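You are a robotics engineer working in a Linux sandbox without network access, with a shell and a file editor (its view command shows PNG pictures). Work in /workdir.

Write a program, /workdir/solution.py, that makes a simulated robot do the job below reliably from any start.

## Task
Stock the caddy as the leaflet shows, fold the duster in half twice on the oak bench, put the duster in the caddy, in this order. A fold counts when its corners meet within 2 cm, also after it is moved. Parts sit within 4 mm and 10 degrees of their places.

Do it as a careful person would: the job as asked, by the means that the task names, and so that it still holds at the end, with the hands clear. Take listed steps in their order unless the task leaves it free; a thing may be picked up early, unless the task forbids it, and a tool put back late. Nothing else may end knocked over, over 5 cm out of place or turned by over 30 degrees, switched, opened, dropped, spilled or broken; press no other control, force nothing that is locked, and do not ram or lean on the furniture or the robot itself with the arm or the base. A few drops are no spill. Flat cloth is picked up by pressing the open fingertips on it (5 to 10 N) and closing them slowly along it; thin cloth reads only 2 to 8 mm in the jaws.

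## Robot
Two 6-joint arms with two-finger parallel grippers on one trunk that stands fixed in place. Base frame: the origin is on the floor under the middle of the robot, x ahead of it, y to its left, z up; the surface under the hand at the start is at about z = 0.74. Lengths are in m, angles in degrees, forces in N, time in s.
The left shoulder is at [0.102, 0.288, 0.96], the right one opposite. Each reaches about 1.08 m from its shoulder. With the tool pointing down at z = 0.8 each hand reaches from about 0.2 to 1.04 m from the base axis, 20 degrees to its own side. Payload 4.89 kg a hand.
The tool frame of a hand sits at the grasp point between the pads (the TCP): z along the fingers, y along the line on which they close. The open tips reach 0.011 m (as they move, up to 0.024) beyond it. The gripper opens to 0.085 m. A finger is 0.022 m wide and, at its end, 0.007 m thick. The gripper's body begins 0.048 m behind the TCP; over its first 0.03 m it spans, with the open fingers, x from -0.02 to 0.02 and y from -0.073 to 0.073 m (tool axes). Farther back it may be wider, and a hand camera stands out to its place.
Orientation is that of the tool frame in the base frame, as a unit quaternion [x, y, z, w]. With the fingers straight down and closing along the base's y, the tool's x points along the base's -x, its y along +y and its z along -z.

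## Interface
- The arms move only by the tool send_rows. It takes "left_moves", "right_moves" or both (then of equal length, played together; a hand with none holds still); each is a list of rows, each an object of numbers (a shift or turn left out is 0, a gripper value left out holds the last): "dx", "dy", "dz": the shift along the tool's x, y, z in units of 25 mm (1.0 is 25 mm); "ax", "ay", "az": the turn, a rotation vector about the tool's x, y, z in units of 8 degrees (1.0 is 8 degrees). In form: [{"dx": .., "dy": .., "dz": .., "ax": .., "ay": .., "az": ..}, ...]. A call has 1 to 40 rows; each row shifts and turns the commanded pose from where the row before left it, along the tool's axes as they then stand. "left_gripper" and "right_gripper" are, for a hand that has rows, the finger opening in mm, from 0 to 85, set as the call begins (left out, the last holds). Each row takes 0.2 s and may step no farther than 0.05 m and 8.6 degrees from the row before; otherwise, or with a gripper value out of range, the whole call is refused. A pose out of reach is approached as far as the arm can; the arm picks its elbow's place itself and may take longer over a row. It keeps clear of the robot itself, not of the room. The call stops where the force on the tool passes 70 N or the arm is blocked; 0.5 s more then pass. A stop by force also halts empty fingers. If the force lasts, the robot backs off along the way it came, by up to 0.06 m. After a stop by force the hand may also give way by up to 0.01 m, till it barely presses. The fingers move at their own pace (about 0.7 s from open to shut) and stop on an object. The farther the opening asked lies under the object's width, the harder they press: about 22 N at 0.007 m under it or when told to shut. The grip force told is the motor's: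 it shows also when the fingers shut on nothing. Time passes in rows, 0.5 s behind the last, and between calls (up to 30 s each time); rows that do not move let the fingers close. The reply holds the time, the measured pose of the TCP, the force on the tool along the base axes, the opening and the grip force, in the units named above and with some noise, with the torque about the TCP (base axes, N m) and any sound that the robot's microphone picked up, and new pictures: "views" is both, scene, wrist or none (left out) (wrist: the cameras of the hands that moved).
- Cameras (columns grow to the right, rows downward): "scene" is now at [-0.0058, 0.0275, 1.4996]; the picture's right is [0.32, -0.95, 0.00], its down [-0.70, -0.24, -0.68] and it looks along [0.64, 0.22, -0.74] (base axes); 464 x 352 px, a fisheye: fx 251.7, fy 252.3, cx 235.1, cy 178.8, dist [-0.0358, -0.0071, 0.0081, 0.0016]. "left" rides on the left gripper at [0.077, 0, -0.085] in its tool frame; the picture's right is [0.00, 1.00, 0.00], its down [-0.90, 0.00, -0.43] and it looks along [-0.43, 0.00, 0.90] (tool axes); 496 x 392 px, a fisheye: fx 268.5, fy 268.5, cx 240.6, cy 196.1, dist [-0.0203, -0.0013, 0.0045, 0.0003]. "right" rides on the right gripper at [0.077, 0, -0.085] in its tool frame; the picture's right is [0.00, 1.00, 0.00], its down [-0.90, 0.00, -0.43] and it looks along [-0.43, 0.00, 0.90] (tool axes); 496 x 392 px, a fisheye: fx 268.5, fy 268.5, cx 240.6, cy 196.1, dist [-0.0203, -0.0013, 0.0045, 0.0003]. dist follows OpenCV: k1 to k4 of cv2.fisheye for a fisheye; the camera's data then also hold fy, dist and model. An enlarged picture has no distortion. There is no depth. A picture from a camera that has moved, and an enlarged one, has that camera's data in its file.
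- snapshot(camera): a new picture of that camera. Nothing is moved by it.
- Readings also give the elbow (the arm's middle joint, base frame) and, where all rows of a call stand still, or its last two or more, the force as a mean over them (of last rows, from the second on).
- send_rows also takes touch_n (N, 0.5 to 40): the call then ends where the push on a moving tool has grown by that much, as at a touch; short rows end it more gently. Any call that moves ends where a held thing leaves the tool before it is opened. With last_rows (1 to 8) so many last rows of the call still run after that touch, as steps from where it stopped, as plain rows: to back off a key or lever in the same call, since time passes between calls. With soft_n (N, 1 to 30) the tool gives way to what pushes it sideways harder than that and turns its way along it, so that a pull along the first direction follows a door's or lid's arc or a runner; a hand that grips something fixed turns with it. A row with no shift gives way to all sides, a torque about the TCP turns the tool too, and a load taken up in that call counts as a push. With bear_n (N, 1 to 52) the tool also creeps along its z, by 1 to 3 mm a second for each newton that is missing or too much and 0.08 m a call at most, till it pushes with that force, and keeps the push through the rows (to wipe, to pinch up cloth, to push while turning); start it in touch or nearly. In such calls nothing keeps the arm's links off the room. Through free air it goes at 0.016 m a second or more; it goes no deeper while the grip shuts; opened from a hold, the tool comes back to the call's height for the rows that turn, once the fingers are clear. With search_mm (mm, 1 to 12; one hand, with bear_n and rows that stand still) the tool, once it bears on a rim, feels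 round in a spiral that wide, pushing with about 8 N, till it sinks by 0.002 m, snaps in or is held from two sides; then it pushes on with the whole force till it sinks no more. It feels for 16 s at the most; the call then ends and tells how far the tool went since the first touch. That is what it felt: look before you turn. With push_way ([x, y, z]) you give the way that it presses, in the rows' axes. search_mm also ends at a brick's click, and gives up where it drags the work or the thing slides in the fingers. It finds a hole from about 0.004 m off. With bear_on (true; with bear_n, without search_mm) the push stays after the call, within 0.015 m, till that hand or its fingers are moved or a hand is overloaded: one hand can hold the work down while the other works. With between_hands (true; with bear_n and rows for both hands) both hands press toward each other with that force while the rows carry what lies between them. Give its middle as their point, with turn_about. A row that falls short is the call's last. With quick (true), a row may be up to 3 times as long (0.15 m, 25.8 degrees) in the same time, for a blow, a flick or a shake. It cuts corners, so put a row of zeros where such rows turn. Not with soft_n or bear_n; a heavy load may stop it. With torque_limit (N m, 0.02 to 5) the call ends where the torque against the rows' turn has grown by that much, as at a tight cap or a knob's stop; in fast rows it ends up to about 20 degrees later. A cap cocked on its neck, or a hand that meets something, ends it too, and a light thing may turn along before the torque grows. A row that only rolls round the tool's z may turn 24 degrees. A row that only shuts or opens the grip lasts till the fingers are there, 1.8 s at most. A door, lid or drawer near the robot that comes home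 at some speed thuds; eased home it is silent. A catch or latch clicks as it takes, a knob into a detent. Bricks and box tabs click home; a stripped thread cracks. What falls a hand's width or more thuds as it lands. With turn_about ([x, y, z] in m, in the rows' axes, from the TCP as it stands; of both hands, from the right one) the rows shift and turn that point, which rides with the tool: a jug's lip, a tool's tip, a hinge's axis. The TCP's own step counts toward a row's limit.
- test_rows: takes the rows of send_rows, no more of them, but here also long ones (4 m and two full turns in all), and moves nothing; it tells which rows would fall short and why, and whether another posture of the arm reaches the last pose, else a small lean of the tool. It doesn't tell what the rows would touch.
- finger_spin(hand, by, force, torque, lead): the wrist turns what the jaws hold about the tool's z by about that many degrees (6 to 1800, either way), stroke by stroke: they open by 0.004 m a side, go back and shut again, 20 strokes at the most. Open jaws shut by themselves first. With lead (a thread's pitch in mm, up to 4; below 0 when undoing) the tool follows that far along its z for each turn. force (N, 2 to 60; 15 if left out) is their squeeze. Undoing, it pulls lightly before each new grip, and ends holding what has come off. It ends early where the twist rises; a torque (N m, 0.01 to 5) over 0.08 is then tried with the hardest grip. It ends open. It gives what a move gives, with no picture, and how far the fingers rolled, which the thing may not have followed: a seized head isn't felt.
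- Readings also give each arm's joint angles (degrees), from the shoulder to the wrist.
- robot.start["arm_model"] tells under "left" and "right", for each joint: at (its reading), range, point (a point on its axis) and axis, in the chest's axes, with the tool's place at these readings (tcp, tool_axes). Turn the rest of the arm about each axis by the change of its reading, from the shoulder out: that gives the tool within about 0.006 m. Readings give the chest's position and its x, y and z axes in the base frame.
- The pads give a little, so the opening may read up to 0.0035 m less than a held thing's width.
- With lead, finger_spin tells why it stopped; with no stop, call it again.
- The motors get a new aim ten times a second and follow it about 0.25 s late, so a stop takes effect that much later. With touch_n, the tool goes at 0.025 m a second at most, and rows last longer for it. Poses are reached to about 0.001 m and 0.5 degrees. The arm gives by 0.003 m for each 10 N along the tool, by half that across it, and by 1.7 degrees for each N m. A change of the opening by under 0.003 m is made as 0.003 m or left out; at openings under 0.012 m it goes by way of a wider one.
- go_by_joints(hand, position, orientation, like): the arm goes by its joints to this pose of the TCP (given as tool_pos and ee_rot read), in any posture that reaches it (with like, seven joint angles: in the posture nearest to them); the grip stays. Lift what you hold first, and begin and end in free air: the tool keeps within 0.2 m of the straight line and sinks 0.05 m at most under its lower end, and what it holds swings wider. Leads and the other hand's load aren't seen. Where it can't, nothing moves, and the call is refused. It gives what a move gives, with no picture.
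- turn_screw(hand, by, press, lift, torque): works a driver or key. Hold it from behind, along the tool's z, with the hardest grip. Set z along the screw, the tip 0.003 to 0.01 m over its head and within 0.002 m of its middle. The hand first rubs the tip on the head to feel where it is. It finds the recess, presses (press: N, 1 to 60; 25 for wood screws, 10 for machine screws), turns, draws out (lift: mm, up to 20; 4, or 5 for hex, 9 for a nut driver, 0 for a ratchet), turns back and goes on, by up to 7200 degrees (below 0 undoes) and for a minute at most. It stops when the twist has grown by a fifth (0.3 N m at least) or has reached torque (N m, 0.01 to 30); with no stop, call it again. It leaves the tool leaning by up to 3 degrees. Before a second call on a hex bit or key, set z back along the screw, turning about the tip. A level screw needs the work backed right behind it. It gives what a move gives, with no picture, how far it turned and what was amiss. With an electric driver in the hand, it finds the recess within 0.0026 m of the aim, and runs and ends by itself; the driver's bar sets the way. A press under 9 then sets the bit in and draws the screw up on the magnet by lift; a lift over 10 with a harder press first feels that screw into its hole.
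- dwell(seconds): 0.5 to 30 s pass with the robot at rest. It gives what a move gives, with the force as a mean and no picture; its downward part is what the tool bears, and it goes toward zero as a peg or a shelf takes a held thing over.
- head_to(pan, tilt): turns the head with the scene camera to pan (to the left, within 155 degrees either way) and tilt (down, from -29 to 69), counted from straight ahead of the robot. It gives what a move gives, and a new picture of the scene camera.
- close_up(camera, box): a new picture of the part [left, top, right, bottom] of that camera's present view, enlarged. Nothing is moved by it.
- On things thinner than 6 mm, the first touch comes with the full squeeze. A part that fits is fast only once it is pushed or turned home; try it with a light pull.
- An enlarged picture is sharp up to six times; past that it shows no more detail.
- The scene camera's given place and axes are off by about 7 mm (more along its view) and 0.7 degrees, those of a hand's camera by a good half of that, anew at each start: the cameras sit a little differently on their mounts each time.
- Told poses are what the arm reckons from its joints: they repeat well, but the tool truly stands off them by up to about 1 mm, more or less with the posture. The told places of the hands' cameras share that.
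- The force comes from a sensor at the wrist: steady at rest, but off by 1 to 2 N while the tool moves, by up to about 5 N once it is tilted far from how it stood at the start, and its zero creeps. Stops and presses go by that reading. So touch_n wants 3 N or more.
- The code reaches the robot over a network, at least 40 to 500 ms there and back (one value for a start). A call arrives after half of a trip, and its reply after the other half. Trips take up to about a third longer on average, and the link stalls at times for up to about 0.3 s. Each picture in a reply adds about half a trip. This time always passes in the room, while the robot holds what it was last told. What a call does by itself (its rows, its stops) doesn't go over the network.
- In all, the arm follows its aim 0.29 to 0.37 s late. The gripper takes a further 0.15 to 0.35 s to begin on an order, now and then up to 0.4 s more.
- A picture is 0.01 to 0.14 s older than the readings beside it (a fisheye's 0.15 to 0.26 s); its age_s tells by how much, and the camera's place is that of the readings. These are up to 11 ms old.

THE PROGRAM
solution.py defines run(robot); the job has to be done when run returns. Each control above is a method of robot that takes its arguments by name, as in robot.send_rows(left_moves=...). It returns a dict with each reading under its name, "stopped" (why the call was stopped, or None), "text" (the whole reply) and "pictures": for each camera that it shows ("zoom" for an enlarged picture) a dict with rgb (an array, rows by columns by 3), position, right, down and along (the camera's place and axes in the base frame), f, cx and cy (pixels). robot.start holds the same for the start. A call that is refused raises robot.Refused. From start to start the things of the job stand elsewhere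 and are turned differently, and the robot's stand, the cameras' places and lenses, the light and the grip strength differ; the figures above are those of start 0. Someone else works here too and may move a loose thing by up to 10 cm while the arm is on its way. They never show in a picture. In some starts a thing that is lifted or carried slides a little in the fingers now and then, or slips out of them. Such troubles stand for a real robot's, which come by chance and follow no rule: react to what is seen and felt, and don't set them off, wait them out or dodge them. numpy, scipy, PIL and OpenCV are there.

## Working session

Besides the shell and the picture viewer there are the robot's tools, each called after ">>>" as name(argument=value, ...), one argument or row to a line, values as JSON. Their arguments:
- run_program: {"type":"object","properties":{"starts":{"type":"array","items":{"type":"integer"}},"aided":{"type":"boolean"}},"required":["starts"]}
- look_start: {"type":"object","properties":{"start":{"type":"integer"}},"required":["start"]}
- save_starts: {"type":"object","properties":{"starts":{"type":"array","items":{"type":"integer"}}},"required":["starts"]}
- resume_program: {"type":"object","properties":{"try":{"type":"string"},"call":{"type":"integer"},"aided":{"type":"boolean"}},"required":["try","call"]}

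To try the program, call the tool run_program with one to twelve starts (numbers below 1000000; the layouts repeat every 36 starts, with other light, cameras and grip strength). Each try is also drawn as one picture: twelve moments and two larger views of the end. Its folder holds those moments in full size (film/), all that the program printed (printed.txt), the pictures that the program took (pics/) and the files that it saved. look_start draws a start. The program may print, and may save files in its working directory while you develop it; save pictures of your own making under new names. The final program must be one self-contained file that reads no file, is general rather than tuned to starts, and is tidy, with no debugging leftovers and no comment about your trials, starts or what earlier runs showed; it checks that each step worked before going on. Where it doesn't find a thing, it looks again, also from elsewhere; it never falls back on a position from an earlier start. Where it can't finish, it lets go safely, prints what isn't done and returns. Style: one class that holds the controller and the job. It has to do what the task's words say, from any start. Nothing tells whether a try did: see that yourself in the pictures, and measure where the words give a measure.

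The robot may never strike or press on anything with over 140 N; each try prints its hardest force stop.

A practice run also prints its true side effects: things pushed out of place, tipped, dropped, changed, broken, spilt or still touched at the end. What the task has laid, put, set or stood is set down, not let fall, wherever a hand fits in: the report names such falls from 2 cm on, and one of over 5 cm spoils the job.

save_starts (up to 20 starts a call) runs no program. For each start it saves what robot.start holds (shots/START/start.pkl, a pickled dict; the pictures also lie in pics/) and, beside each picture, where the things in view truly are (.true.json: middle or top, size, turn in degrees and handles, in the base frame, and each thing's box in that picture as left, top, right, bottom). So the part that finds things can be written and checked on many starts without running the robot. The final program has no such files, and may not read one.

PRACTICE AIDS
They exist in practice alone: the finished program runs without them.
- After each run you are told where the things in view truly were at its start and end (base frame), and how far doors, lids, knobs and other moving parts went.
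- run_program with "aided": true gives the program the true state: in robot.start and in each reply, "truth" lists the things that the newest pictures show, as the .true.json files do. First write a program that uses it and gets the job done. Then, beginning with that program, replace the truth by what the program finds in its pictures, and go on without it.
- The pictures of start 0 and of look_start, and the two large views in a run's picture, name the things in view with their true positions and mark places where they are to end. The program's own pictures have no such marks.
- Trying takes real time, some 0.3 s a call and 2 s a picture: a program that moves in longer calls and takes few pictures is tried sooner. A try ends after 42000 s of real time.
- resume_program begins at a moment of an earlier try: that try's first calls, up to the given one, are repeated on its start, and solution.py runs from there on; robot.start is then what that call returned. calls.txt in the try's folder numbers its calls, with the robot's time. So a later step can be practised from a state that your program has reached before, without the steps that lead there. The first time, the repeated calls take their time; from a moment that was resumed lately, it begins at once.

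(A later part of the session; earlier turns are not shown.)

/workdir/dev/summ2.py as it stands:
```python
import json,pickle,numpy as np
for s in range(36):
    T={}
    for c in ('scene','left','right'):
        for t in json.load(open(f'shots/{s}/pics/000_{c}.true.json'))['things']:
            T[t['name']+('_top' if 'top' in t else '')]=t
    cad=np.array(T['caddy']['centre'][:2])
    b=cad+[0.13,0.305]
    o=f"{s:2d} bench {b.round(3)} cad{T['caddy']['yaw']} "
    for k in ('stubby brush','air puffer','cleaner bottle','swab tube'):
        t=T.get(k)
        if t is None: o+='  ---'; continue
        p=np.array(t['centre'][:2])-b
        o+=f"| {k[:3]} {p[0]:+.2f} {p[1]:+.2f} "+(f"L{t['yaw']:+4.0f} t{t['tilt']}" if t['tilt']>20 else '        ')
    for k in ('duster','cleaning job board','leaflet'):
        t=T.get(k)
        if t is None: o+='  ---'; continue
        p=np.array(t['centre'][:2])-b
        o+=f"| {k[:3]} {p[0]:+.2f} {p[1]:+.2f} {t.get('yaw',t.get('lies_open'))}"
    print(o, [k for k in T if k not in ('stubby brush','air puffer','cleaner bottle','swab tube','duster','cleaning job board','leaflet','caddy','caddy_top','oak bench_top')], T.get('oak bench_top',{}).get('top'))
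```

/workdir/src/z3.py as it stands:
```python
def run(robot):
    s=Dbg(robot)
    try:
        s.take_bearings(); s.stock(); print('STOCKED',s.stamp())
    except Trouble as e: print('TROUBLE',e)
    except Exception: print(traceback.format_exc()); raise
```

```bash
cd /workdir && cat src/b_1caddy.py src/b_2parts.py; cat dev/mk2.sh; bash dev/mk2.sh y_dbg.py z3.py; python dev/summ2.py 2>/dev/null | head -40
```

```text
CADDY = np.array([0.264, 0.212])     # along and across its own axes
CADDY_Z = 0.77
HOLE_Z = 0.7685                      # where the chamfer of a hole ends
HOLES = np.array([[0.102, 0.076], [0.102, 0.024], [0.102, -0.030], [0.102, -0.078]])
HOLE_RADII = np.array([0.01275, 0.01375, 0.01475, 0.00975])
HOLE_DEPTH = 0.016
WELL = np.array([-0.027, 0.0])


def placed(frame, points):
    """Base-frame xy of points that are given in a frame [x, y, yaw]."""
    return frame[:2] + np.asarray(points) @ [direction(frame[2]), direction(frame[2] + 90)]


def rectangle(frame, size):
    return placed(frame, np.array([[1, 1], [-1, 1], [-1, -1], [1, -1]]) * size / 2)


def match_caddy(view, centre, half, grain=0.002):
    """Frame of the pale tray with its row of dark holes, and how well it matches."""
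    picture, grid = plan_view(view, centre, half, CADDY_Z - 0.002, grain)
    blue = np.log(picture[..., 2].astype(np.float32) + 20)
    steps = np.arange(0.18, -0.181, -grain)
    around = np.stack(np.meshgrid(steps, steps, indexing="ij"), -1)
    best = (0.0, None)
    for yaw in np.arange(-45, 46, 3.0):
        own = placed(np.array([0, 0, -yaw]), around)
        beyond = (np.abs(own) - CADDY / 2).max(-1)
        in_hole = (np.linalg.norm(own[..., None, :] - HOLES, axis=-1) < HOLE_RADII).any(-1)
        seen = (beyond < 0.008) & ((beyond > -0.006) | (own[..., 0] > 0.072))
        match = cv2.matchTemplate(blue, np.float32((beyond < 0) & ~in_hole), cv2.TM_CCOEFF_NORMED, mask=np.uint8(seen))
        _, score, _, (column, row) = cv2.minMaxLoc(np.nan_to_num(match, posinf=0))
        if score > best[0]:
            best = (score, np.r_[grid[row, column] - 0.18, yaw])
    return best[::-1]


def fit_hole(view, centre, radius):
    """Middle of the dark round hole near centre; None if there is none."""
    picture, grid = plan_view(view, centre, (radius + 0.02,) * 2, HOLE_Z)
    reach = int(radius * 1000) + 4
    disc = np.hypot(*np.indices((2 * reach + 1,) * 2) - reach) > radius * 1000
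    column, row = cv2.minMaxLoc(cv2.matchTemplate(picture[..., 1], np.uint8(disc), cv2.TM_CCOEFF_NORMED))[3]
    centre = grid[row + reach, column + reach]
    light = cv2.GaussianBlur(np.log(view.rgb.mean(-1) + 8), (0, 0), 1)
    rays = direction(np.arange(0, 360, 6)).T
    for slack in (0.004, 0.002):
        steps = radius + np.arange(-slack, slack, 0.0001)
        points = centre + rays[:, None] * steps[:, None]
        pixels = project(view, np.dstack([points, np.full(points.shape[:2], HOLE_Z)]))
        rise = gaussian_filter1d(map_coordinates(light, pixels.T[::-1], order=1).T, 4, order=1)
        rim = points[np.arange(len(rays)), rise.argmax(1)]
        fit = least_squares(lambda p: (np.hypot(*(rim - p[:2]).T) - p[2]) * 1000, [*centre, radius],
                            loss="cauchy", f_scale=0.4)
        centre = fit.x[:2]
    round_enough = np.mean(np.abs(fit.fun) < 0.8) > 0.7 and abs(fit.x[2] - radius) < 0.0015
    return centre if round_enough and np.median(rise.max(1)) > 0.006 else None


def remounted(view, error):
    """The view from a camera that is shifted and turned by error, along its own axes."""
    return SimpleNamespace(**dict(vars(view), place=view.place + view.axes @ error[:3],
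                                  axes=view.axes @ Rotation.from_rotvec(error[3:]).as_matrix()))


def front_edge(views, centre):
    """The x of the step in colour that runs across the bench and stays in place from view to view."""
    steps = []
    for view in views:
        picture, grid = plan_view(view, centre, (0.16, 0.2), BENCH_Z)
        slope = gaussian_filter1d(np.log(picture + 8.0), 2, axis=0, order=1)
        steps.append(np.abs(np.median(slope, axis=1)).sum(-1))
    return grid[np.argmax(np.min(steps, axis=0)), 0, 0]


COLOURS = (None, "red", "green", "blue", "white", "dark", "metal", "bristle")
UP = np.array([0.0, 0.0, 1.0])
MIDDLE = 0.04           # from a part's foot to about its middle


def make_part(name, hole, rest, *rings):
    """A solid of revolution that lies at a tilt of rest; rings are (height, radius, colour above) in mm."""
    heights, radii = np.array([ring[:2] for ring in rings], float).T / 1000
    return SimpleNamespace(name=name, hole=hole, rest=rest, heights=heights, radii=radii, width=2 * radii.max(),
                           middles=(heights[1:] + heights[:-1]) / 2,
                           colours=[COLOURS.index(ring[2]) for ring in rings[:-1]])


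PARTS = [
    make_part("brush", 0, 90, (0, 12, "dark"), (36, 12, None), (36.5, 10.5, "metal"), (46, 10.5, "bristle"),
              (73, 12, "dark"), (75, 10.5)),
    make_part("air puffer", 1, 80, (0, 13, "red"), (16, 13, "red"), (26, 19, "red"), (38, 20.5, "red"), (50, 18, "red"),
              (59, 11, "red"), (62, 4, "dark"), (92, 2)),
    make_part("cleaner bottle", 2, 90, (0, 14, "white"), (18, 14, "blue"), (44, 14, "white"), (50, 14, "white"),
              (57, 9, "blue"), (72, 9)),
    make_part("swab tube", 3, 90, (0, 9, "green"), (56, 9.2, "white"), (68, 9.5)),
]


def colour_evidence(view, scale):
    """A layer for each of COLOURS: 1 where a small thing has that colour, -1 where it has not."""
    def square(size):
        return np.ones((int(size * scale) | 1,) * 2, np.uint8)

    red, yellow, light = hues(view.rgb, 0.8)
    shade = cv2.morphologyEx(light, cv2.MORPH_BLACKHAT, square(0.04))
    shine = cv2.morphologyEx(light, cv2.MORPH_TOPHAT, square(0.04))
    rough = cv2.GaussianBlur(np.hypot(*np.gradient(light)), (0, 0), 0.001 * scale) * scale / 1000
    dark = (shade - 0.42) / 0.2 - np.maximum(0, (yellow - 0.3) / 0.12) - np.maximum(0, (-red - 0.08) / 0.1)
    white = np.minimum.reduce([(0.4 - red - yellow) / 0.1, (red + 0.1) / 0.05, (shine - 0.17) / 0.12])
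    layers = np.clip([
        0 * red,
        np.minimum((red - 0.62) / 0.15, (red - yellow - 0.2) / 0.15),
        np.minimum.reduce([(yellow - red - 0.57) / 0.08, (-red - 0.05) / 0.08, yellow / 0.05]),
        np.minimum((-red - yellow - 0.35) / 0.15, -yellow / 0.1),
        white,
        dark,
        np.maximum(white, np.minimum((rough - 0.06) / 0.04, 0.3)),
        np.minimum.reduce([(rough - 0.03) / 0.04, (red + 0.05) / 0.1, (0.55 - yellow) / 0.1]).clip(-0.7, 0.5),
    ], -1, 1)
    return layers


def agreement(view, part, foot, axis):
    """Summed evidence, in square mm, over the part as it would look in the view; and the area summed."""
    side = unit(np.cross(axis, [0.6, 0.3, 0.7]))
    circle = direction(np.arange(0, 360, 22.5)).T @ [side, np.cross(axis, side)]
    pixels = project(view, foot + part.heights[:, None, None] * axis + part.radii[:, None, None] * circle)
    low = np.clip(pixels.min((0, 1)), 0, view.rgb.shape[1::-1]).astype(int)
    high = np.clip(pixels.max((0, 1)) + 2, 0, view.rgb.shape[1::-1]).astype(int)
    if np.any(high <= low):
        return np.zeros(2)
    drawn = np.zeros((high - low)[::-1], np.uint8)
    pixels = np.int32((pixels - low) * 16)
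    for band in np.argsort(-np.abs(part.middles - (view.place - foot) @ axis)):
        cv2.fillConvexPoly(drawn, cv2.convexHull(pixels[band:band + 2].reshape(-1, 2)), part.colours[band], shift=4)
    rows, columns = np.nonzero(drawn)
    total = view.evidence[drawn[rows, columns], rows + low[1], columns + low[0]].sum()
    return np.array([total, len(rows)]) * (1000 / view.scale) ** 2


def part_guesses(view, part):
    """Poses (foot, axis) that would put a band of the part onto a patch of its colour."""
    for colour in set(part.colours) & set(range(1, 6)):
        _, _, sizes, middles = cv2.connectedComponentsWithStats(np.uint8(view.evidence[colour] > 0.3))
        areas = sizes[:, 4] / view.scale ** 2
        bands = part.middles[np.equal(part.colours, colour)]
        for i in [i for i in np.argsort(-areas) if i and 0.00008 < areas[i] < 0.003][:6]:
            ray = view.axes @ [*(middles[i] - view.centre) / view.focus, 1]
            for along in bands if len(bands) < 3 else [bands.mean()]:
                stances = [(UP, along + lift) for lift in (0, 0.01)]
                stances += [(at(direction(a), 0), part.width / 2 + lift) for a in range(0, 360, 30) for lift in (0, 0.025)]
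                for axis, height in stances:
                    yield view.place + ray * (BENCH_Z + height - view.place[2]) / ray[2] - along * axis, axis


def leaning(tilt, pointing):
    return at(direction(pointing) * np.sin(np.radians(tilt)), np.cos(np.radians(tilt)))


def refine_part(views, part, middle, axis, turns):
    """The pose near the given one that agrees best with the views; the axis may swing along turns."""
    def posed(p):
        turned = unit(axis + 0.2 * p[3:] @ turns)
        return middle + 0.006 * p[:3] - MIDDLE * turned, turned

    count = 3 + len(turns)
    best = minimize(lambda p: -sum(agreement(view, part, *posed(p))[0] for view in views), np.zeros(count),
                    method="Nelder-Mead", options=dict(initial_simplex=np.eye(count + 1, count) - 0.2, xatol=0.03, fatol=3))
    foot, axis = posed(best.x)
    total, area = np.transpose([agreement(view, part, foot, axis) for view in views])
    return SimpleNamespace(foot=foot, axis=axis, middle=foot + MIDDLE * axis, tilt=np.degrees(np.arccos(axis[2])),
                           total=total.sum(), quality=total / np.maximum(area, 250))


def locate_part(views, part):
    """Where the part is in views from two sides; None if they do not show it."""
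    guesses = [guess for view in views for guess in part_guesses(view, part)]
    guesses.sort(key=lambda guess: -sum(agreement(view, part, *guess)[0] for view in views))
    chosen = guesses[:3] + [guess for guess in guesses[3:] if guess[1] is UP][:1]
    fits = [refine_part(views, part, foot + MIDDLE * axis, axis, np.linalg.svd(axis[None])[2][1:]) for foot, axis in chosen]
    best = max(fits, key=lambda fit: fit.total, default=None)
    if best is None:
        return None
    pointing = heading(best.axis)
    if best.tilt < 30:
        steady = refine_part(views, part, best.middle, UP, np.zeros((0, 3)))
    else:
        steady = refine_part(views, part, best.middle, leaning(part.rest, pointing), leaning(90, pointing + 90)[None])
    return steady if steady.total > 0.85 * best.total else best
#!/bin/bash
cd /workdir/src; cat a_head.py $(ls b_*.py 2>/dev/null) c_motion.py $(ls d_*.py 2>/dev/null) e_cloth.py $(ls f_*.py 2>/dev/null) "$@" > ../solution.py; python3 -m py_compile ../solution.py
 0 bench [0.678 0.08 ] cad-90.0 | stu -0.18 +0.26         | air -0.04 +0.35         | cle -0.10 +0.38         | swa -0.24 +0.39         | dus -0.04 +0.06 0.21| cle -0.13 +0.33 -90.0| lea +0.17 -0.02 -99.0 [] [0.678, 0.08, 0.74]
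 1 bench [ 0.728 -0.02 ] cad-90.0 | stu -0.05 +0.38         | air -0.24 +0.32         | cle -0.25 +0.41         | swa -0.12 +0.37         | dus -0.04 +0.02 0.21| cle -0.14 +0.33 -91.0| lea +0.15 +0.06 -96.0 [] [0.728, -0.02, 0.74]
 2 bench [0.728 0.03 ] cad-90.0 | stu -0.20 +0.26         | air -0.08 +0.32         | cle -0.07 +0.22 L  +0 t90| swa -0.24 +0.31         | dus -0.04 +0.02 0.24| cle -0.13 +0.34 -90.0| lea +0.17 +0.06 -85.0 [] [0.728, 0.03, 0.74]
 3 bench [0.728 0.08 ] cad-90.0 | stu +0.03 +0.34 L -92 t90| air -0.10 +0.34         | cle -0.22 +0.21 L  -2 t90| swa -0.17 +0.40         | dus -0.11 +0.01 0.26| cle -0.13 +0.33 -90.0| lea +0.16 +0.07 -87.0 [] [0.728, 0.08, 0.74]
 4 bench [0.778 0.13 ] cad-90.0 | stu -0.14 +0.32         | air -0.27 +0.35         | cle -0.11 +0.26         | swa -0.18 +0.33         | dus -0.06 -0.00 0.22| cle -0.16 +0.30 -103.0  --- [] [0.778, 0.13, 0.74]
 5 bench [0.678 0.03 ] cad-90.0 | stu -0.10 +0.28         | air -0.25 +0.33         | cle -0.22 +0.40         | swa -0.01 +0.36         | dus -0.06 +0.01 0.22| cle -0.13 +0.34 -90.0| lea +0.17 +0.01 -96.0 [] [0.678, 0.03, 0.74]
 6 bench [ 0.728 -0.02 ] cad-90.0 | stu -0.15 +0.38         | air +0.05 +0.36 L -98 t80| cle -0.14 +0.30         | swa -0.08 +0.26         | dus -0.07 +0.01 0.19| cle -0.13 +0.34 -90.0  --- [] None
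 7 bench [0.778 0.03 ] cad-90.0 | stu -0.20 +0.31         | air -0.01 +0.29         | cle -0.11 +0.31         | swa -0.24 +0.38         | dus -0.08 +0.06 0.22| cle -0.13 +0.34 -90.0  --- [] [0.778, 0.03, 0.74]
 8 bench [0.678 0.13 ] cad-90.0 | stu -0.15 +0.41         | air -0.11 +0.21 L  +5 t80| cle -0.00 +0.22 L  +4 t90| swa -0.19 +0.34         | dus -0.06 +0.02 0.19| cle -0.13 +0.34 -90.0| lea +0.12 +0.05 -93.0 [] [0.678, 0.13, 0.74]
 9 bench [ 0.678 -0.02 ] cad-90.0 | stu -0.02 +0.22 L+180 t90| air -0.02 +0.33         | cle -0.12 +0.22 L  +2 t90| swa -0.25 +0.28         | dus -0.09 +0.05 0.21| cle -0.13 +0.34 -90.0| lea +0.17 +0.08 -93.0 [] [0.678, -0.02, 0.74]
10 bench [ 0.728 -0.02 ] cad-90.0 | stu -0.09 +0.35         | air -0.23 +0.39         | cle -0.01 +0.22 L-176 t90| swa -0.14 +0.34         | dus -0.02 +0.06 0.2| cle -0.13 +0.34 -90.0| lea +0.18 -0.02 -95.0 [] [0.728, -0.02, 0.74]
11 bench [ 0.728 -0.02 ] cad-90.0 | stu -0.02 +0.26         | air -0.07 +0.35         | cle -0.15 +0.39         | swa -0.10 +0.28         | dus -0.09 -0.01 0.22| cle -0.14 +0.33 -90.0| lea +0.14 -0.01 -94.0 [] [0.728, -0.02, 0.74]
12 bench [ 0.728 -0.02 ] cad-90.0 | stu -0.16 +0.33         | air -0.24 +0.31         | cle -0.03 +0.41         | swa +0.02 +0.34 L +89 t89| dus -0.05 +0.02 0.21| cle -0.14 +0.34 -90.0  --- [] None
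13 bench [ 0.678 -0.07 ] cad-90.0 | stu -0.14 +0.31         | air -0.18 +0.19 L -23 t80| cle -0.25 +0.38         | swa -0.29 +0.32 L -93 t89| dus -0.11 +0.03 0.19| cle -0.13 +0.34 -90.0| lea +0.16 +0.11 -95.0 [] [0.678, -0.07, 0.74]
14 bench [0.778 0.08 ] cad-90.0 | stu -0.25 +0.32         | air -0.14 +0.31         | cle +0.04 +0.31 L +90 t90| swa -0.22 +0.27         | dus -0.08 +0.03 0.2| cle -0.13 +0.33 -90.0  --- [] [0.778, 0.08, 0.74]
15 bench [ 0.728 -0.02 ] cad-90.0 | stu -0.01 +0.33         | air -0.01 +0.40         | cle -0.28 +0.29 L -90 t90| swa -0.07 +0.35         | dus -0.11 -0.01 0.2| cle -0.12 +0.33 -90.0| lea +0.16 +0.03 -94.0 [] [0.728, -0.02, 0.74]
16 bench [ 0.728 -0.02 ] cad-90.0 | stu -0.07 +0.39         | air +0.07 +0.37 L -57 t80| cle -0.10 +0.22 L-180 t90| swa -0.14 +0.33         | dus -0.10 +0.05 0.2| cle -0.13 +0.34 -90.0| lea +0.17 -0.01 -84.0 [] [0.728, -0.02, 0.74]
17 bench [0.678 0.03 ] cad-90.0 | stu -0.05 +0.22 L-180 t90| air -0.15 +0.38         | cle -0.20 +0.31         | swa -0.02 +0.36         | dus -0.04 +0.04 0.21| cle -0.13 +0.34 -90.0| lea +0.15 +0.02 -84.0 [] [0.678, 0.03, 0.74]
18 bench [ 0.728 -0.02 ] cad-90.0 | stu +0.04 +0.33 L +85 t90| air -0.19 +0.27         | cle -0.12 +0.28         | swa -0.25 +0.34         | dus -0.10 +0.06 0.2| cle -0.13 +0.31 -96.0| lea +0.15 -0.00 -91.0 [] [0.728, -0.02, 0.74]
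19 bench [0.678 0.13 ] cad-90.0 | stu -0.23 +0.29         | air -0.05 +0.32         | cle -0.16 +0.34         | swa -0.11 +0.34         | dus -0.03 +0.02 0.21| cle -0.14 +0.30 -96.0| lea +0.17 +0.10 -81.0 [] None
20 bench [ 0.728 -0.02 ] cad-90.0 | stu -0.09 +0.34         | air -0.15 +0.38         | cle -0.07 +0.40         | swa -0.24 +0.28         | dus -0.05 +0.05 0.2| cle -0.15 +0.33 -86.0| lea +0.14 +0.08 -85.0 [] [0.728, -0.02, 0.74]
21 bench [0.678 0.08 ] cad-90.0 | stu -0.02 +0.28         | air -0.10 +0.29         | cle -0.26 +0.31         | swa -0.16 +0.27         | dus -0.07 -0.00 0.25| cle -0.14 +0.31 -100.0| lea +0.16 +0.06 -101.0 [] [0.678, 0.08, 0.74]
22 bench [ 0.678 -0.02 ] cad-90.0 | stu -0.19 +0.36         | air -0.01 +0.26         | cle -0.14 +0.34         | swa -0.02 +0.41         | dus -0.07 +0.01 0.25| cle -0.13 +0.34 -90.0| lea +0.18 +0.07 -95.0 [] [0.678, -0.02, 0.74]
23 bench [0.678 0.03 ] cad-90.0 | stu -0.00 +0.36         | air -0.11 +0.40         | cle -0.02 +0.41         | swa -0.19 +0.26         | dus -0.04 +0.07 0.2| cle -0.11 +0.33 -88.0| lea +0.17 -0.01 -87.0 [] [0.678, 0.03, 0.74]
24 bench [0.678 0.08 ] cad-90.0 | stu -0.18 +0.27         | air -0.06 +0.40         | cle -0.22 +0.37         | swa -0.26 +0.23 L+174 t89| dus -0.14 +0.01 0.21| cle -0.13 +0.33 -90.0| lea +0.16 +0.03 -86.0 [] [0.678, 0.08, 0.74]
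25 bench [0.678 0.03 ] cad-90.0 | stu -0.25 +0.40         | air -0.05 +0.40         | cle +0.03 +0.34 L +90 t90| swa -0.15 +0.30         | dus -0.08 +0.02 0.19| cle -0.13 +0.34 -90.0| lea +0.15 +0.02 -95.0 [] [0.678, 0.03, 0.74]
26 bench [0.678 0.03 ] cad-90.0 | stu -0.24 +0.38         | air -0.06 +0.27         | cle -0.13 +0.33         | swa -0.22 +0.23 L-180 t89| dus -0.01 +0.06 0.21| cle -0.13 +0.34 -90.0| lea +0.18 +0.08 -82.0 [] [0.678, 0.03, 0.74]
27 bench [0.778 0.03 ] cad-90.0 | stu -0.27 +0.26 L -81 t90| air -0.12 +0.40         | cle -0.23 +0.39         | swa -0.13 +0.35         | dus -0.08 +0.03 0.21| cle -0.10 +0.33 -90.0  --- [] [0.778, 0.03, 0.74]
28 bench [0.778 0.08 ] cad-90.0 | stu -0.03 +0.28         | air -0.07 +0.34         | cle -0.10 +0.27         | swa -0.16 +0.23 L  -1 t89| dus -0.02 +0.03 0.17| cle -0.14 +0.33 -90.0  --- [] None
29 bench [ 0.728 -0.02 ] cad-90.0 | stu -0.15 +0.40         | air +0.05 +0.26 L -90 t80| cle -0.13 +0.29         | swa -0.18 +0.27         | dus -0.02 +0.03 0.2| cle -0.13 +0.34 -90.0| lea +0.14 -0.00 -91.0 [] None
30 bench [0.678 0.08 ] cad-90.0 | stu -0.25 +0.30         | air -0.05 +0.40         | cle -0.12 +0.29         | swa -0.23 +0.41         | dus -0.09 -0.01 0.2| cle -0.13 +0.33 -90.0| lea +0.17 +0.07 -90.0 [] [0.678, 0.08, 0.74]
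31 bench [0.678 0.03 ] cad-90.0 | stu -0.01 +0.35         | air -0.01 +0.28         | cle -0.12 +0.30         | swa -0.18 +0.40         | dus -0.06 +0.06 0.21| cle -0.13 +0.34 -90.0| lea +0.14 -0.02 -96.0 [] [0.678, 0.03, 0.74]
32 bench [0.728 0.13 ] cad-90.0 | stu +0.03 +0.25 L-108 t90| air -0.25 +0.38         | cle -0.22 +0.29         | swa -0.15 +0.38         | dus -0.08 +0.04 0.2| cle -0.13 +0.34 -90.0  --- [] [0.728, 0.13, 0.74]
33 bench [0.678 0.03 ] cad-90.0 | stu -0.09 +0.37         | air -0.24 +0.29         | cle -0.06 +0.26         | swa -0.17 +0.36         | dus -0.03 +0.07 0.2| cle -0.13 +0.32 -87.0| lea +0.13 -0.00 -92.0 [] [0.678, 0.03, 0.74]
34 bench [ 0.778 -0.07 ] cad-90.0 | stu -0.11 +0.39         | air -0.31 +0.40 L -81 t80| cle -0.03 +0.37         | swa -0.16 +0.37         | dus -0.10 +0.01 0.2| cle -0.13 +0.34 -90.0| lea +0.19 -0.01 -93.0 [] [0.778, -0.07, 0.74]
35 bench [0.678 0.03 ] cad-90.0 | stu -0.10 +0.35         | air -0.16 +0.19 L-175 t80| cle -0.13 +0.30         | swa -0.26 +0.38         | dus -0.09 +0.01 0.2| cle -0.14 +0.34 -90.0| lea +0.16 +0.12 -86.0 [] [0.678, 0.03, 0.74]
```

```bash
cd /workdir && cat src/e_cloth.py; cat src/z2.py
```

```text
    # ---------------------------------------------------------------- handling the duster

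    def survey(self, centre=None, half=(0.23, 0.28), height=0.385, z=BENCH_Z + 0.001):
        """The duster's outline and area, seen from above."""
        centre = self.work[:2] + [0.03, 0] if centre is None else centre
        hand = self.nearer_hand(centre)
        self.park(OTHER[hand])
        view = self.look_down(hand, centre, half, height)
        picture, grid = plan_view(view, centre, half, z)
        return largest_outline(is_duster(picture), grid)

    def room_to_pinch(self, spot, yaw):
        fingers = [spot + direction(yaw + 90) * reach for reach in (-0.03, 0, 0.03)]
        clear = all(outside(thing, finger) > 0.018 for thing in self.obstacles for finger in fingers)
        return clear and all(-0.175 < finger[0] - self.work[0] < 0.165 for finger in fingers)

    def approach(self, grips, height):
        """Legs that bring the hands down over grips, {hand: (spot, yaw)}."""
        legs = [{hand: self.raised(hand) for hand in grips}]
        if len(grips) == 2:
            middle = (grips["left"][0] + grips["right"][0]) / 2
            legs.append({hand: pose(at(spot + 0.3 * (spot - middle) + [0, 0.04 * SIDE[hand]], TRAVEL_Z + 0.04), yaw)
                         for hand, (spot, yaw) in grips.items()})
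        return legs + [{hand: pose(at(spot, z), yaw) for hand, (spot, yaw) in grips.items()}
                       for z in (BENCH_Z + 0.11, height)]

    def pinch(self, grips, opening=50, force=7, come=True):
        """Press the open fingertips on the cloth and close them along it; gives the hands that hold."""
        touch = BENCH_Z + TIP - np.interp(opening, [45, 65], [0.001, 0.005])
        if not self.follow(self.approach(grips, touch + 0.012)[0 if come else -1:], grip=opening):
            return []
        self.follow(self.approach(grips, touch)[-1:], step=0.004, bear_n=force, rest=1)
        if max(self.place(hand)[2] for hand in grips) > touch + 0.014:
            return []
        for width in (25, 0) if opening <= 50 else (50, 35, 20, 0):
            self.wait(grips, 3, grip=width, bear_n=force)
        self.follow([{hand: shifted(self.pose(hand), dz=0.012) for hand in grips}], rest=1)
        return [hand for hand in grips if EMPTY < self.opening(hand) < 0.02]

    def grab(self, grips, inward):
        """Pinch, and try again a little farther in with a hand that got nothing."""
        held = self.pinch(grips)
        for bite in (0.008, 0.016):
            again = {hand: (spot + inward[hand] * bite, yaw) for hand, (spot, yaw) in grips.items()
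                     if hand not in held and np.linalg.norm(self.place(hand)[:2] - spot) < 0.02}
            if again:
                held += self.pinch(again, 65, come=False)
        loose = [hand for hand in grips if hand not in held]
        if loose:
            self.let_go(loose, np.zeros(2), 50)
        return held

    def let_go(self, hands, away, opening=28):
        """Open, draw the fingers off the cloth and make sure that none of it came along."""
        for _ in range(3):
            self.wait(hands, grip=opening)
            low = {hand: self.pose(hand) for hand in hands}
            self.follow([{hand: shifted(q, away * reach, rise) for hand, q in low.items()}
                         for reach, rise in ((0.012, 0.006), (0.015, 0.04), (0.015, 0.1))], step=0.03)
            self.wait(hands, 3, grip=0)
            hands = [hand for hand in hands if self.opening(hand) > EMPTY]
            if not hands:
                return
            self.follow([{hand: shifted(low[hand], dz=0.02) for hand in hands}])
            opening = 70

    def abreast(self, x, z, span, yaws, y=0.0, slew=0.0):
        """Both hands side by side, about a point that is counted from the middle of the work place."""
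        half = at(direction(90 + slew) * span / 2, 0)
        return {hand: pose(self.work + [x, y, z] + SIDE[hand] * half, yaws[hand] + slew) for hand in HANDS}

    def lifting(self, poses, x, height):
        """Legs that lift two grips and swing them side by side; also their span and their yaws there."""
        line = (poses["left"] - poses["right"])[:2]
        middle = (poses["left"] + poses["right"])[:2] / 2 - self.work[:2]
        span, slew = np.linalg.norm(line), wrap(heading(line) - 90)
        yaws = {hand: poses[hand][3] - slew for hand in HANDS}
        legs = [self.abreast(middle[0] * (1 - t) + x * t, z, span, yaws, middle[1] * (1 - t), slew * (1 - t))
                for t, z in ((0, 0.12), (1 / 3, 0.2), (2 / 3, max(0.2, height - 0.06)), (1, height))]
        return legs, span, yaws

    def pair_grips(self, left, right):
        """Grips at two spots, with the jaws closing across the line between them."""
        line = heading(right - left)
        swing = wrap(-90 - line) / 2
        return {hand: (spot, self.easy_yaw(hand, spot, line + swing) - swing)
                for hand, spot in zip(HANDS, (left, right))}

    def trail_out(self, hand):
        """Let the duster hang from one hand and lay it out long across the bench."""
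        self.park(OTHER[hand])
        yaw, side = self.pose(hand)[3], SIDE[hand]
        way = [(-0.07, 0.17, 0.47), (-0.07, 0.17, 0.41), (-0.06, 0.1, 0.36), (-0.03, -0.03, 0.2), (0, -0.155, 0.034)]
        self.move(hand, shifted(self.pose(hand), dz=0.15),
                  *[pose(self.work + [x, y * side, z], yaw) for x, y, z in way])
        self.let_go([hand], np.array([0, -side]))

    def draw_over_edge(self, span, yaws, low, end):
        """Lower the hanging cloth in front of the bench and draw it over the edge, which smooths it."""
        high = self.place("left")[2] - BENCH_Z
        self.follow([self.abreast(-0.2, z, span, yaws) for z in (high, low)], step=0.035)
        way = [(-0.15, 0.055 + (low - 0.09) / 2), (-0.09, 0.045), (end, 0.031)]
        self.follow([self.abreast(x, z, span, yaws) for x, z in way], step=0.025)

    def hang_and_lay(self):
        """Let the duster hang from both hands, pull its upper edge taut and lay it down."""
        legs, span, yaws = self.lifting({hand: self.pose(hand) for hand in HANDS}, -0.135, 0.37)
        self.follow(legs, rest=1)
        if span < 0.32 and not self.follow([self.abreast(-0.135, 0.37, 0.33, yaws)], step=0.004, touch_n=3.5):
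            span = np.linalg.norm(self.place("left") - self.place("right")) - 0.008
        else:
            span = max(span, 0.33)
        self.follow([self.abreast(-0.135, 0.37, span, yaws)], step=0.01)
        self.draw_over_edge(span, yaws, 0.14, 0.125)
        self.let_go(HANDS, np.array([1, 0]))

    def ranked_pairs(self, outline, area, boldness):
        """Pairs of tips to hang the duster by, the most promising first."""
        tips, ranked = outline_tips(outline), []
        for i, one in enumerate(tips):
            for other in tips[:i]:
                line = one.place - other.place
                length = np.linalg.norm(line)
                if not 0.22 < length < 0.42:
                    continue
                off = np.abs((outline - one.place) @ [-line[1], line[0]]) / length
                bulge = min(off[other.index:one.index].max(), np.r_[off[:other.index], off[one.index:]].max())
                score = one.merit + other.merit
                if area < 0.042:
                    score = score / 2 + length / 0.03
                else:
                    score -= max(0, (0.305 if area > 0.07 else 0.28) - length) / 0.015
                    score -= max(0, length - 0.335) / 0.02 + min(bulge, 0.04) / 0.04
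                    score -= 3 * (one.place[0] + other.place[0])
                ranked.append((score + boldness * self.dice.normal(), one, other))
        return [pair for _, *pair in sorted(ranked, key=lambda entry: -entry[0])]

    def take_two(self, outline, area, boldness):
        """Pinch the best pair of tips that the hands can get at; None if there is none."""
        for pair in self.ranked_pairs(outline, area, boldness)[:8]:
            pair.sort(key=lambda tip: -tip.place[1])
            for left, right in (pair, pair[::-1]):
                if left.place[1] - right.place[1] < -0.06:
                    continue
                for bite in (0.027, 0.04):
                    grips = self.pair_grips(*(tip.place + tip.inward * bite for tip in (left, right)))
                    if all(self.room_to_pinch(*grip) for grip in grips.values()):
                        legs = self.approach(grips, BENCH_Z + TIP)
                        if self.reachable(legs + self.lifting(legs[-1], -0.135, 0.37)[0]):
                            return self.grab(grips, {"left": left.inward, "right": right.inward})
                        break
        return None

    def take_one(self, outline, boldness):
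        """Pinch the sharpest tip that a hand can get at."""
        tips = outline_tips(outline)
        tips.sort(key=lambda tip: tip.bend / 40 - np.linalg.norm(tip.place - outline.mean(0)) / 0.03
                  + tip.place[0] / 0.06 + boldness * self.dice.normal())
        first = self.nearer_hand(self.work)
        for bite in (0.027, 0.05):
            for tip in tips:
                spot = tip.place + tip.inward * bite
                for hand in (first, OTHER[first]):
                    grips = {hand: (spot, self.easy_yaw(hand, spot, heading(tip.inward)))}
                    if self.room_to_pinch(*grips[hand]):
                        self.park(OTHER[hand])
                        if self.reachable(self.approach(grips, BENCH_Z + TIP)):
                            return self.grab(grips, {hand: tip.inward})
        return []

    def spread_out(self, afresh):
        """Hang the duster up and lay it down until it lies open; gives its edges."""
        for attempt in range(9):
            outline, area = self.survey()
            if outline is None:
                raise Trouble("the duster is not to be seen")
            if area > 0.075:
                sheet = fit_quad(outline)
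                if sheet.edges[0] > DUSTER - 0.008 and sheet.edges[2] > DUSTER - 0.017 and sheet.stray < 0.02:
                    return sheet
            boldness = 0.15 * max(0, attempt - 4)
            held = None if attempt % 8 == 0 and afresh else self.take_two(outline, area, boldness)
            if held is None:
                held = self.take_one(outline, boldness)
            if len(held) == 2:
                self.hang_and_lay()
            elif held:
                self.trail_out(held[0])
        raise Trouble("the duster would not lie open")

    def first_fold(self, sheet):
        """Pinch the middles of the side hems, let the halves hang together and lay them down."""
        near_left, near_right, far_right, far_left = sheet.corners
        left = near_left + unit(far_left - near_left) * DUSTER / 2
        right = near_right + unit(far_right - near_right) * DUSTER / 2
        inset = unit(right - left) * 0.02
        if len(self.grab(self.pair_grips(left + inset, right - inset), dict.fromkeys(HANDS, np.zeros(2)))) < 2:
            self.let_go(HANDS, np.zeros(2), 50)
            return None
        poses = {hand: self.pose(hand) for hand in HANDS}
        legs, span, yaws = self.lifting(poses, -0.1, 0.21)
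        self.follow([{hand: shifted(q, dz=0.17) for hand, q in poses.items()}, legs[-1]], step=0.025, rest=2)
        self.draw_over_edge(span, yaws, 0.09, 0.06)
        self.let_go(HANDS, np.array([1, 0]), 20)
        return fit_quad(self.survey(self.work[:2] + [-0.01, 0], (0.16, 0.21), 0.3, BENCH_Z + 0.003)[0])

    def second_fold(self, strip):
        """Pinch the middle of the strip, let its halves hang together and lay them down toward the caddy."""
        hand = "right"
        near_left, near_right, far_right, far_left = strip.corners
        self.park(OTHER[hand])
        yaw = heading(near_left + far_left - near_right - far_right) - 90
        if not self.pinch({hand: (strip.corners.mean(0), yaw)}, force=9):
            self.let_go([hand], np.zeros(2), 50)
            return None
        self.move(hand, shifted(self.pose(hand), dz=0.16), pose(self.work + [-0.03, 0.1, 0.19]), step=0.025, rest=2)
        way = [(0.09, 0.16), (0.02, 0.125), (-0.11, 0.031)]
        self.move(hand, *[pose(self.work + [-0.03, y, z]) for y, z in way], step=0.02)
        self.let_go([hand], np.array([0, -1]), 24)
        return fit_quad(self.survey(self.work[:2] + [-0.03, -0.04], (0.13, 0.15), 0.22, BENCH_Z + 0.006)[0])

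    def stow(self, packet):
        """Turn the packet's folded edge up between the pads and draw it over the rim into the well."""
        hand = "right"
        _, near, far, _ = packet.corners
        yaw = heading(far - near)
        inward = direction(yaw + 90)
        grips = {hand: ((near + far) / 2 + inward * 0.008, yaw)}
        self.park(OTHER[hand])
        self.follow(self.approach(grips, BENCH_Z + TIP + 0.016), grip=42)
        self.follow(self.approach(grips, BENCH_Z + TIP)[-1:], step=0.004, bear_n=3, rest=1)
        for width in (32, 22, 12, 0):
            self.move(hand, shifted(self.pose(hand), inward * 0.005), step=0.0026, bear_n=3, grip=width,
                      rest=0 if width else 2)
        held = self.pose(hand)
        self.move(hand, shifted(held, inward * 0.01, 0.05), shifted(held, inward * 0.05, 0.17), step=0.02, rest=2)
        well, yaw = self.caddy.well, self.caddy.yaw
        way = [(0.16, 0.196), (0.09, 0.156), (0.02, 0.116), (-0.066, 0.066), (-0.066, 0.042)]
        self.move(hand, *[pose(at(well + direction(yaw + 90) * y, BENCH_Z + z), yaw) for y, z in way], step=0.02)
        self.let_go([hand], direction(yaw - 90) * 0.3, 26)
        return self.survey(well, (0.13, 0.15), 0.22, BENCH_Z + 0.012)
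NAMES=['stubby brush','air puffer','cleaner bottle','swab tube']
def run(robot):
    s=Dbg(robot); s.from_truth(); D=[]; P={}
    def keep(tag,v,hand):
        for t in s.truth:
            if 'top' not in t: P[t['name']]=t
        D.append(dict(tag=tag,view=v,truth=dict(P),hand=hand,pose=s.pose(hand))); pickle.dump(D,open('d.pkl','wb'))
    for t in s.truth:
        if 'top' not in t: P[t['name']]=t
    s.follow([{'left':pose([0.52,0.42,1.1]),'right':pose([0.6,-0.27,1.1])}],grip=0,rest=1)
    keep('caddy',s.enlarge('right',[[0.6+i*0.28,-0.27+j*0.3,0.76] for i in (-1,0,1) for j in (-1,0,1)]),'right')
    c=np.array(P['caddy']['centre'][:2])+[0.102,0]
    pts=[at(c+[i*0.04,j*0.115],0.77) for i in (-1,1) for j in (-1,0,1)]
    for yaw,off,h in ((0,(0.05,0),0.3),(0,(0.09,0.0),0.13),(90,(0,0.15),0.2),(90,(-0.04,0.06),0.14),(-70,(0,-0.1),0.16)):
        ok=s.move('right',pose(at(c+off,0.77+h),yaw),rest=2); keep('cal',s.enlarge('right',pts),'right')
    s.park('right')
    b=s.work[:2]+[0.04,0.27]
    keep('over',s.look_down('left',b,(0.24,0.19),0.36),'left')
    s.move('left',pose(at(b+[-0.05,-0.12],1.02),60),rest=2)
    keep('obl',s.enlarge('left',[at(b+[i*0.22,j*0.16],z) for i in (-1,0,1) for j in (-1,0,1) for z in (0.74,0.84)]),'left')
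    for n in NAMES:
        p=np.array(P[n]['centre']); yaw=s.easy_yaw('left',p,s.dice.uniform(0,180))
        s.move('left',pose(at(p,0.93),yaw),rest=2,grip=60)
        keep('near '+n,s.enlarge('left',[p+[i*0.09,j*0.09,k*0.04] for i in (-1,1) for j in (-1,1) for k in (-1,1)]),'left')
    if robot.start['truth'] and abs(s.dice.uniform())<2:
        s.move("left",pose(at(b+[0.0,-0.16],0.93),90),pose(at(b+[0.0,-0.16],0.88),90,(0,-25)),rest=2,grip=85)
        for n in NAMES:
            p=np.array(P[n]['centre'])
            keep('side '+n,s.enlarge('left',[p+[i*0.04,j*0.04,k*0.05] for i in (-1,1) for j in (-1,1) for k in (-1,1)]),'left')
```

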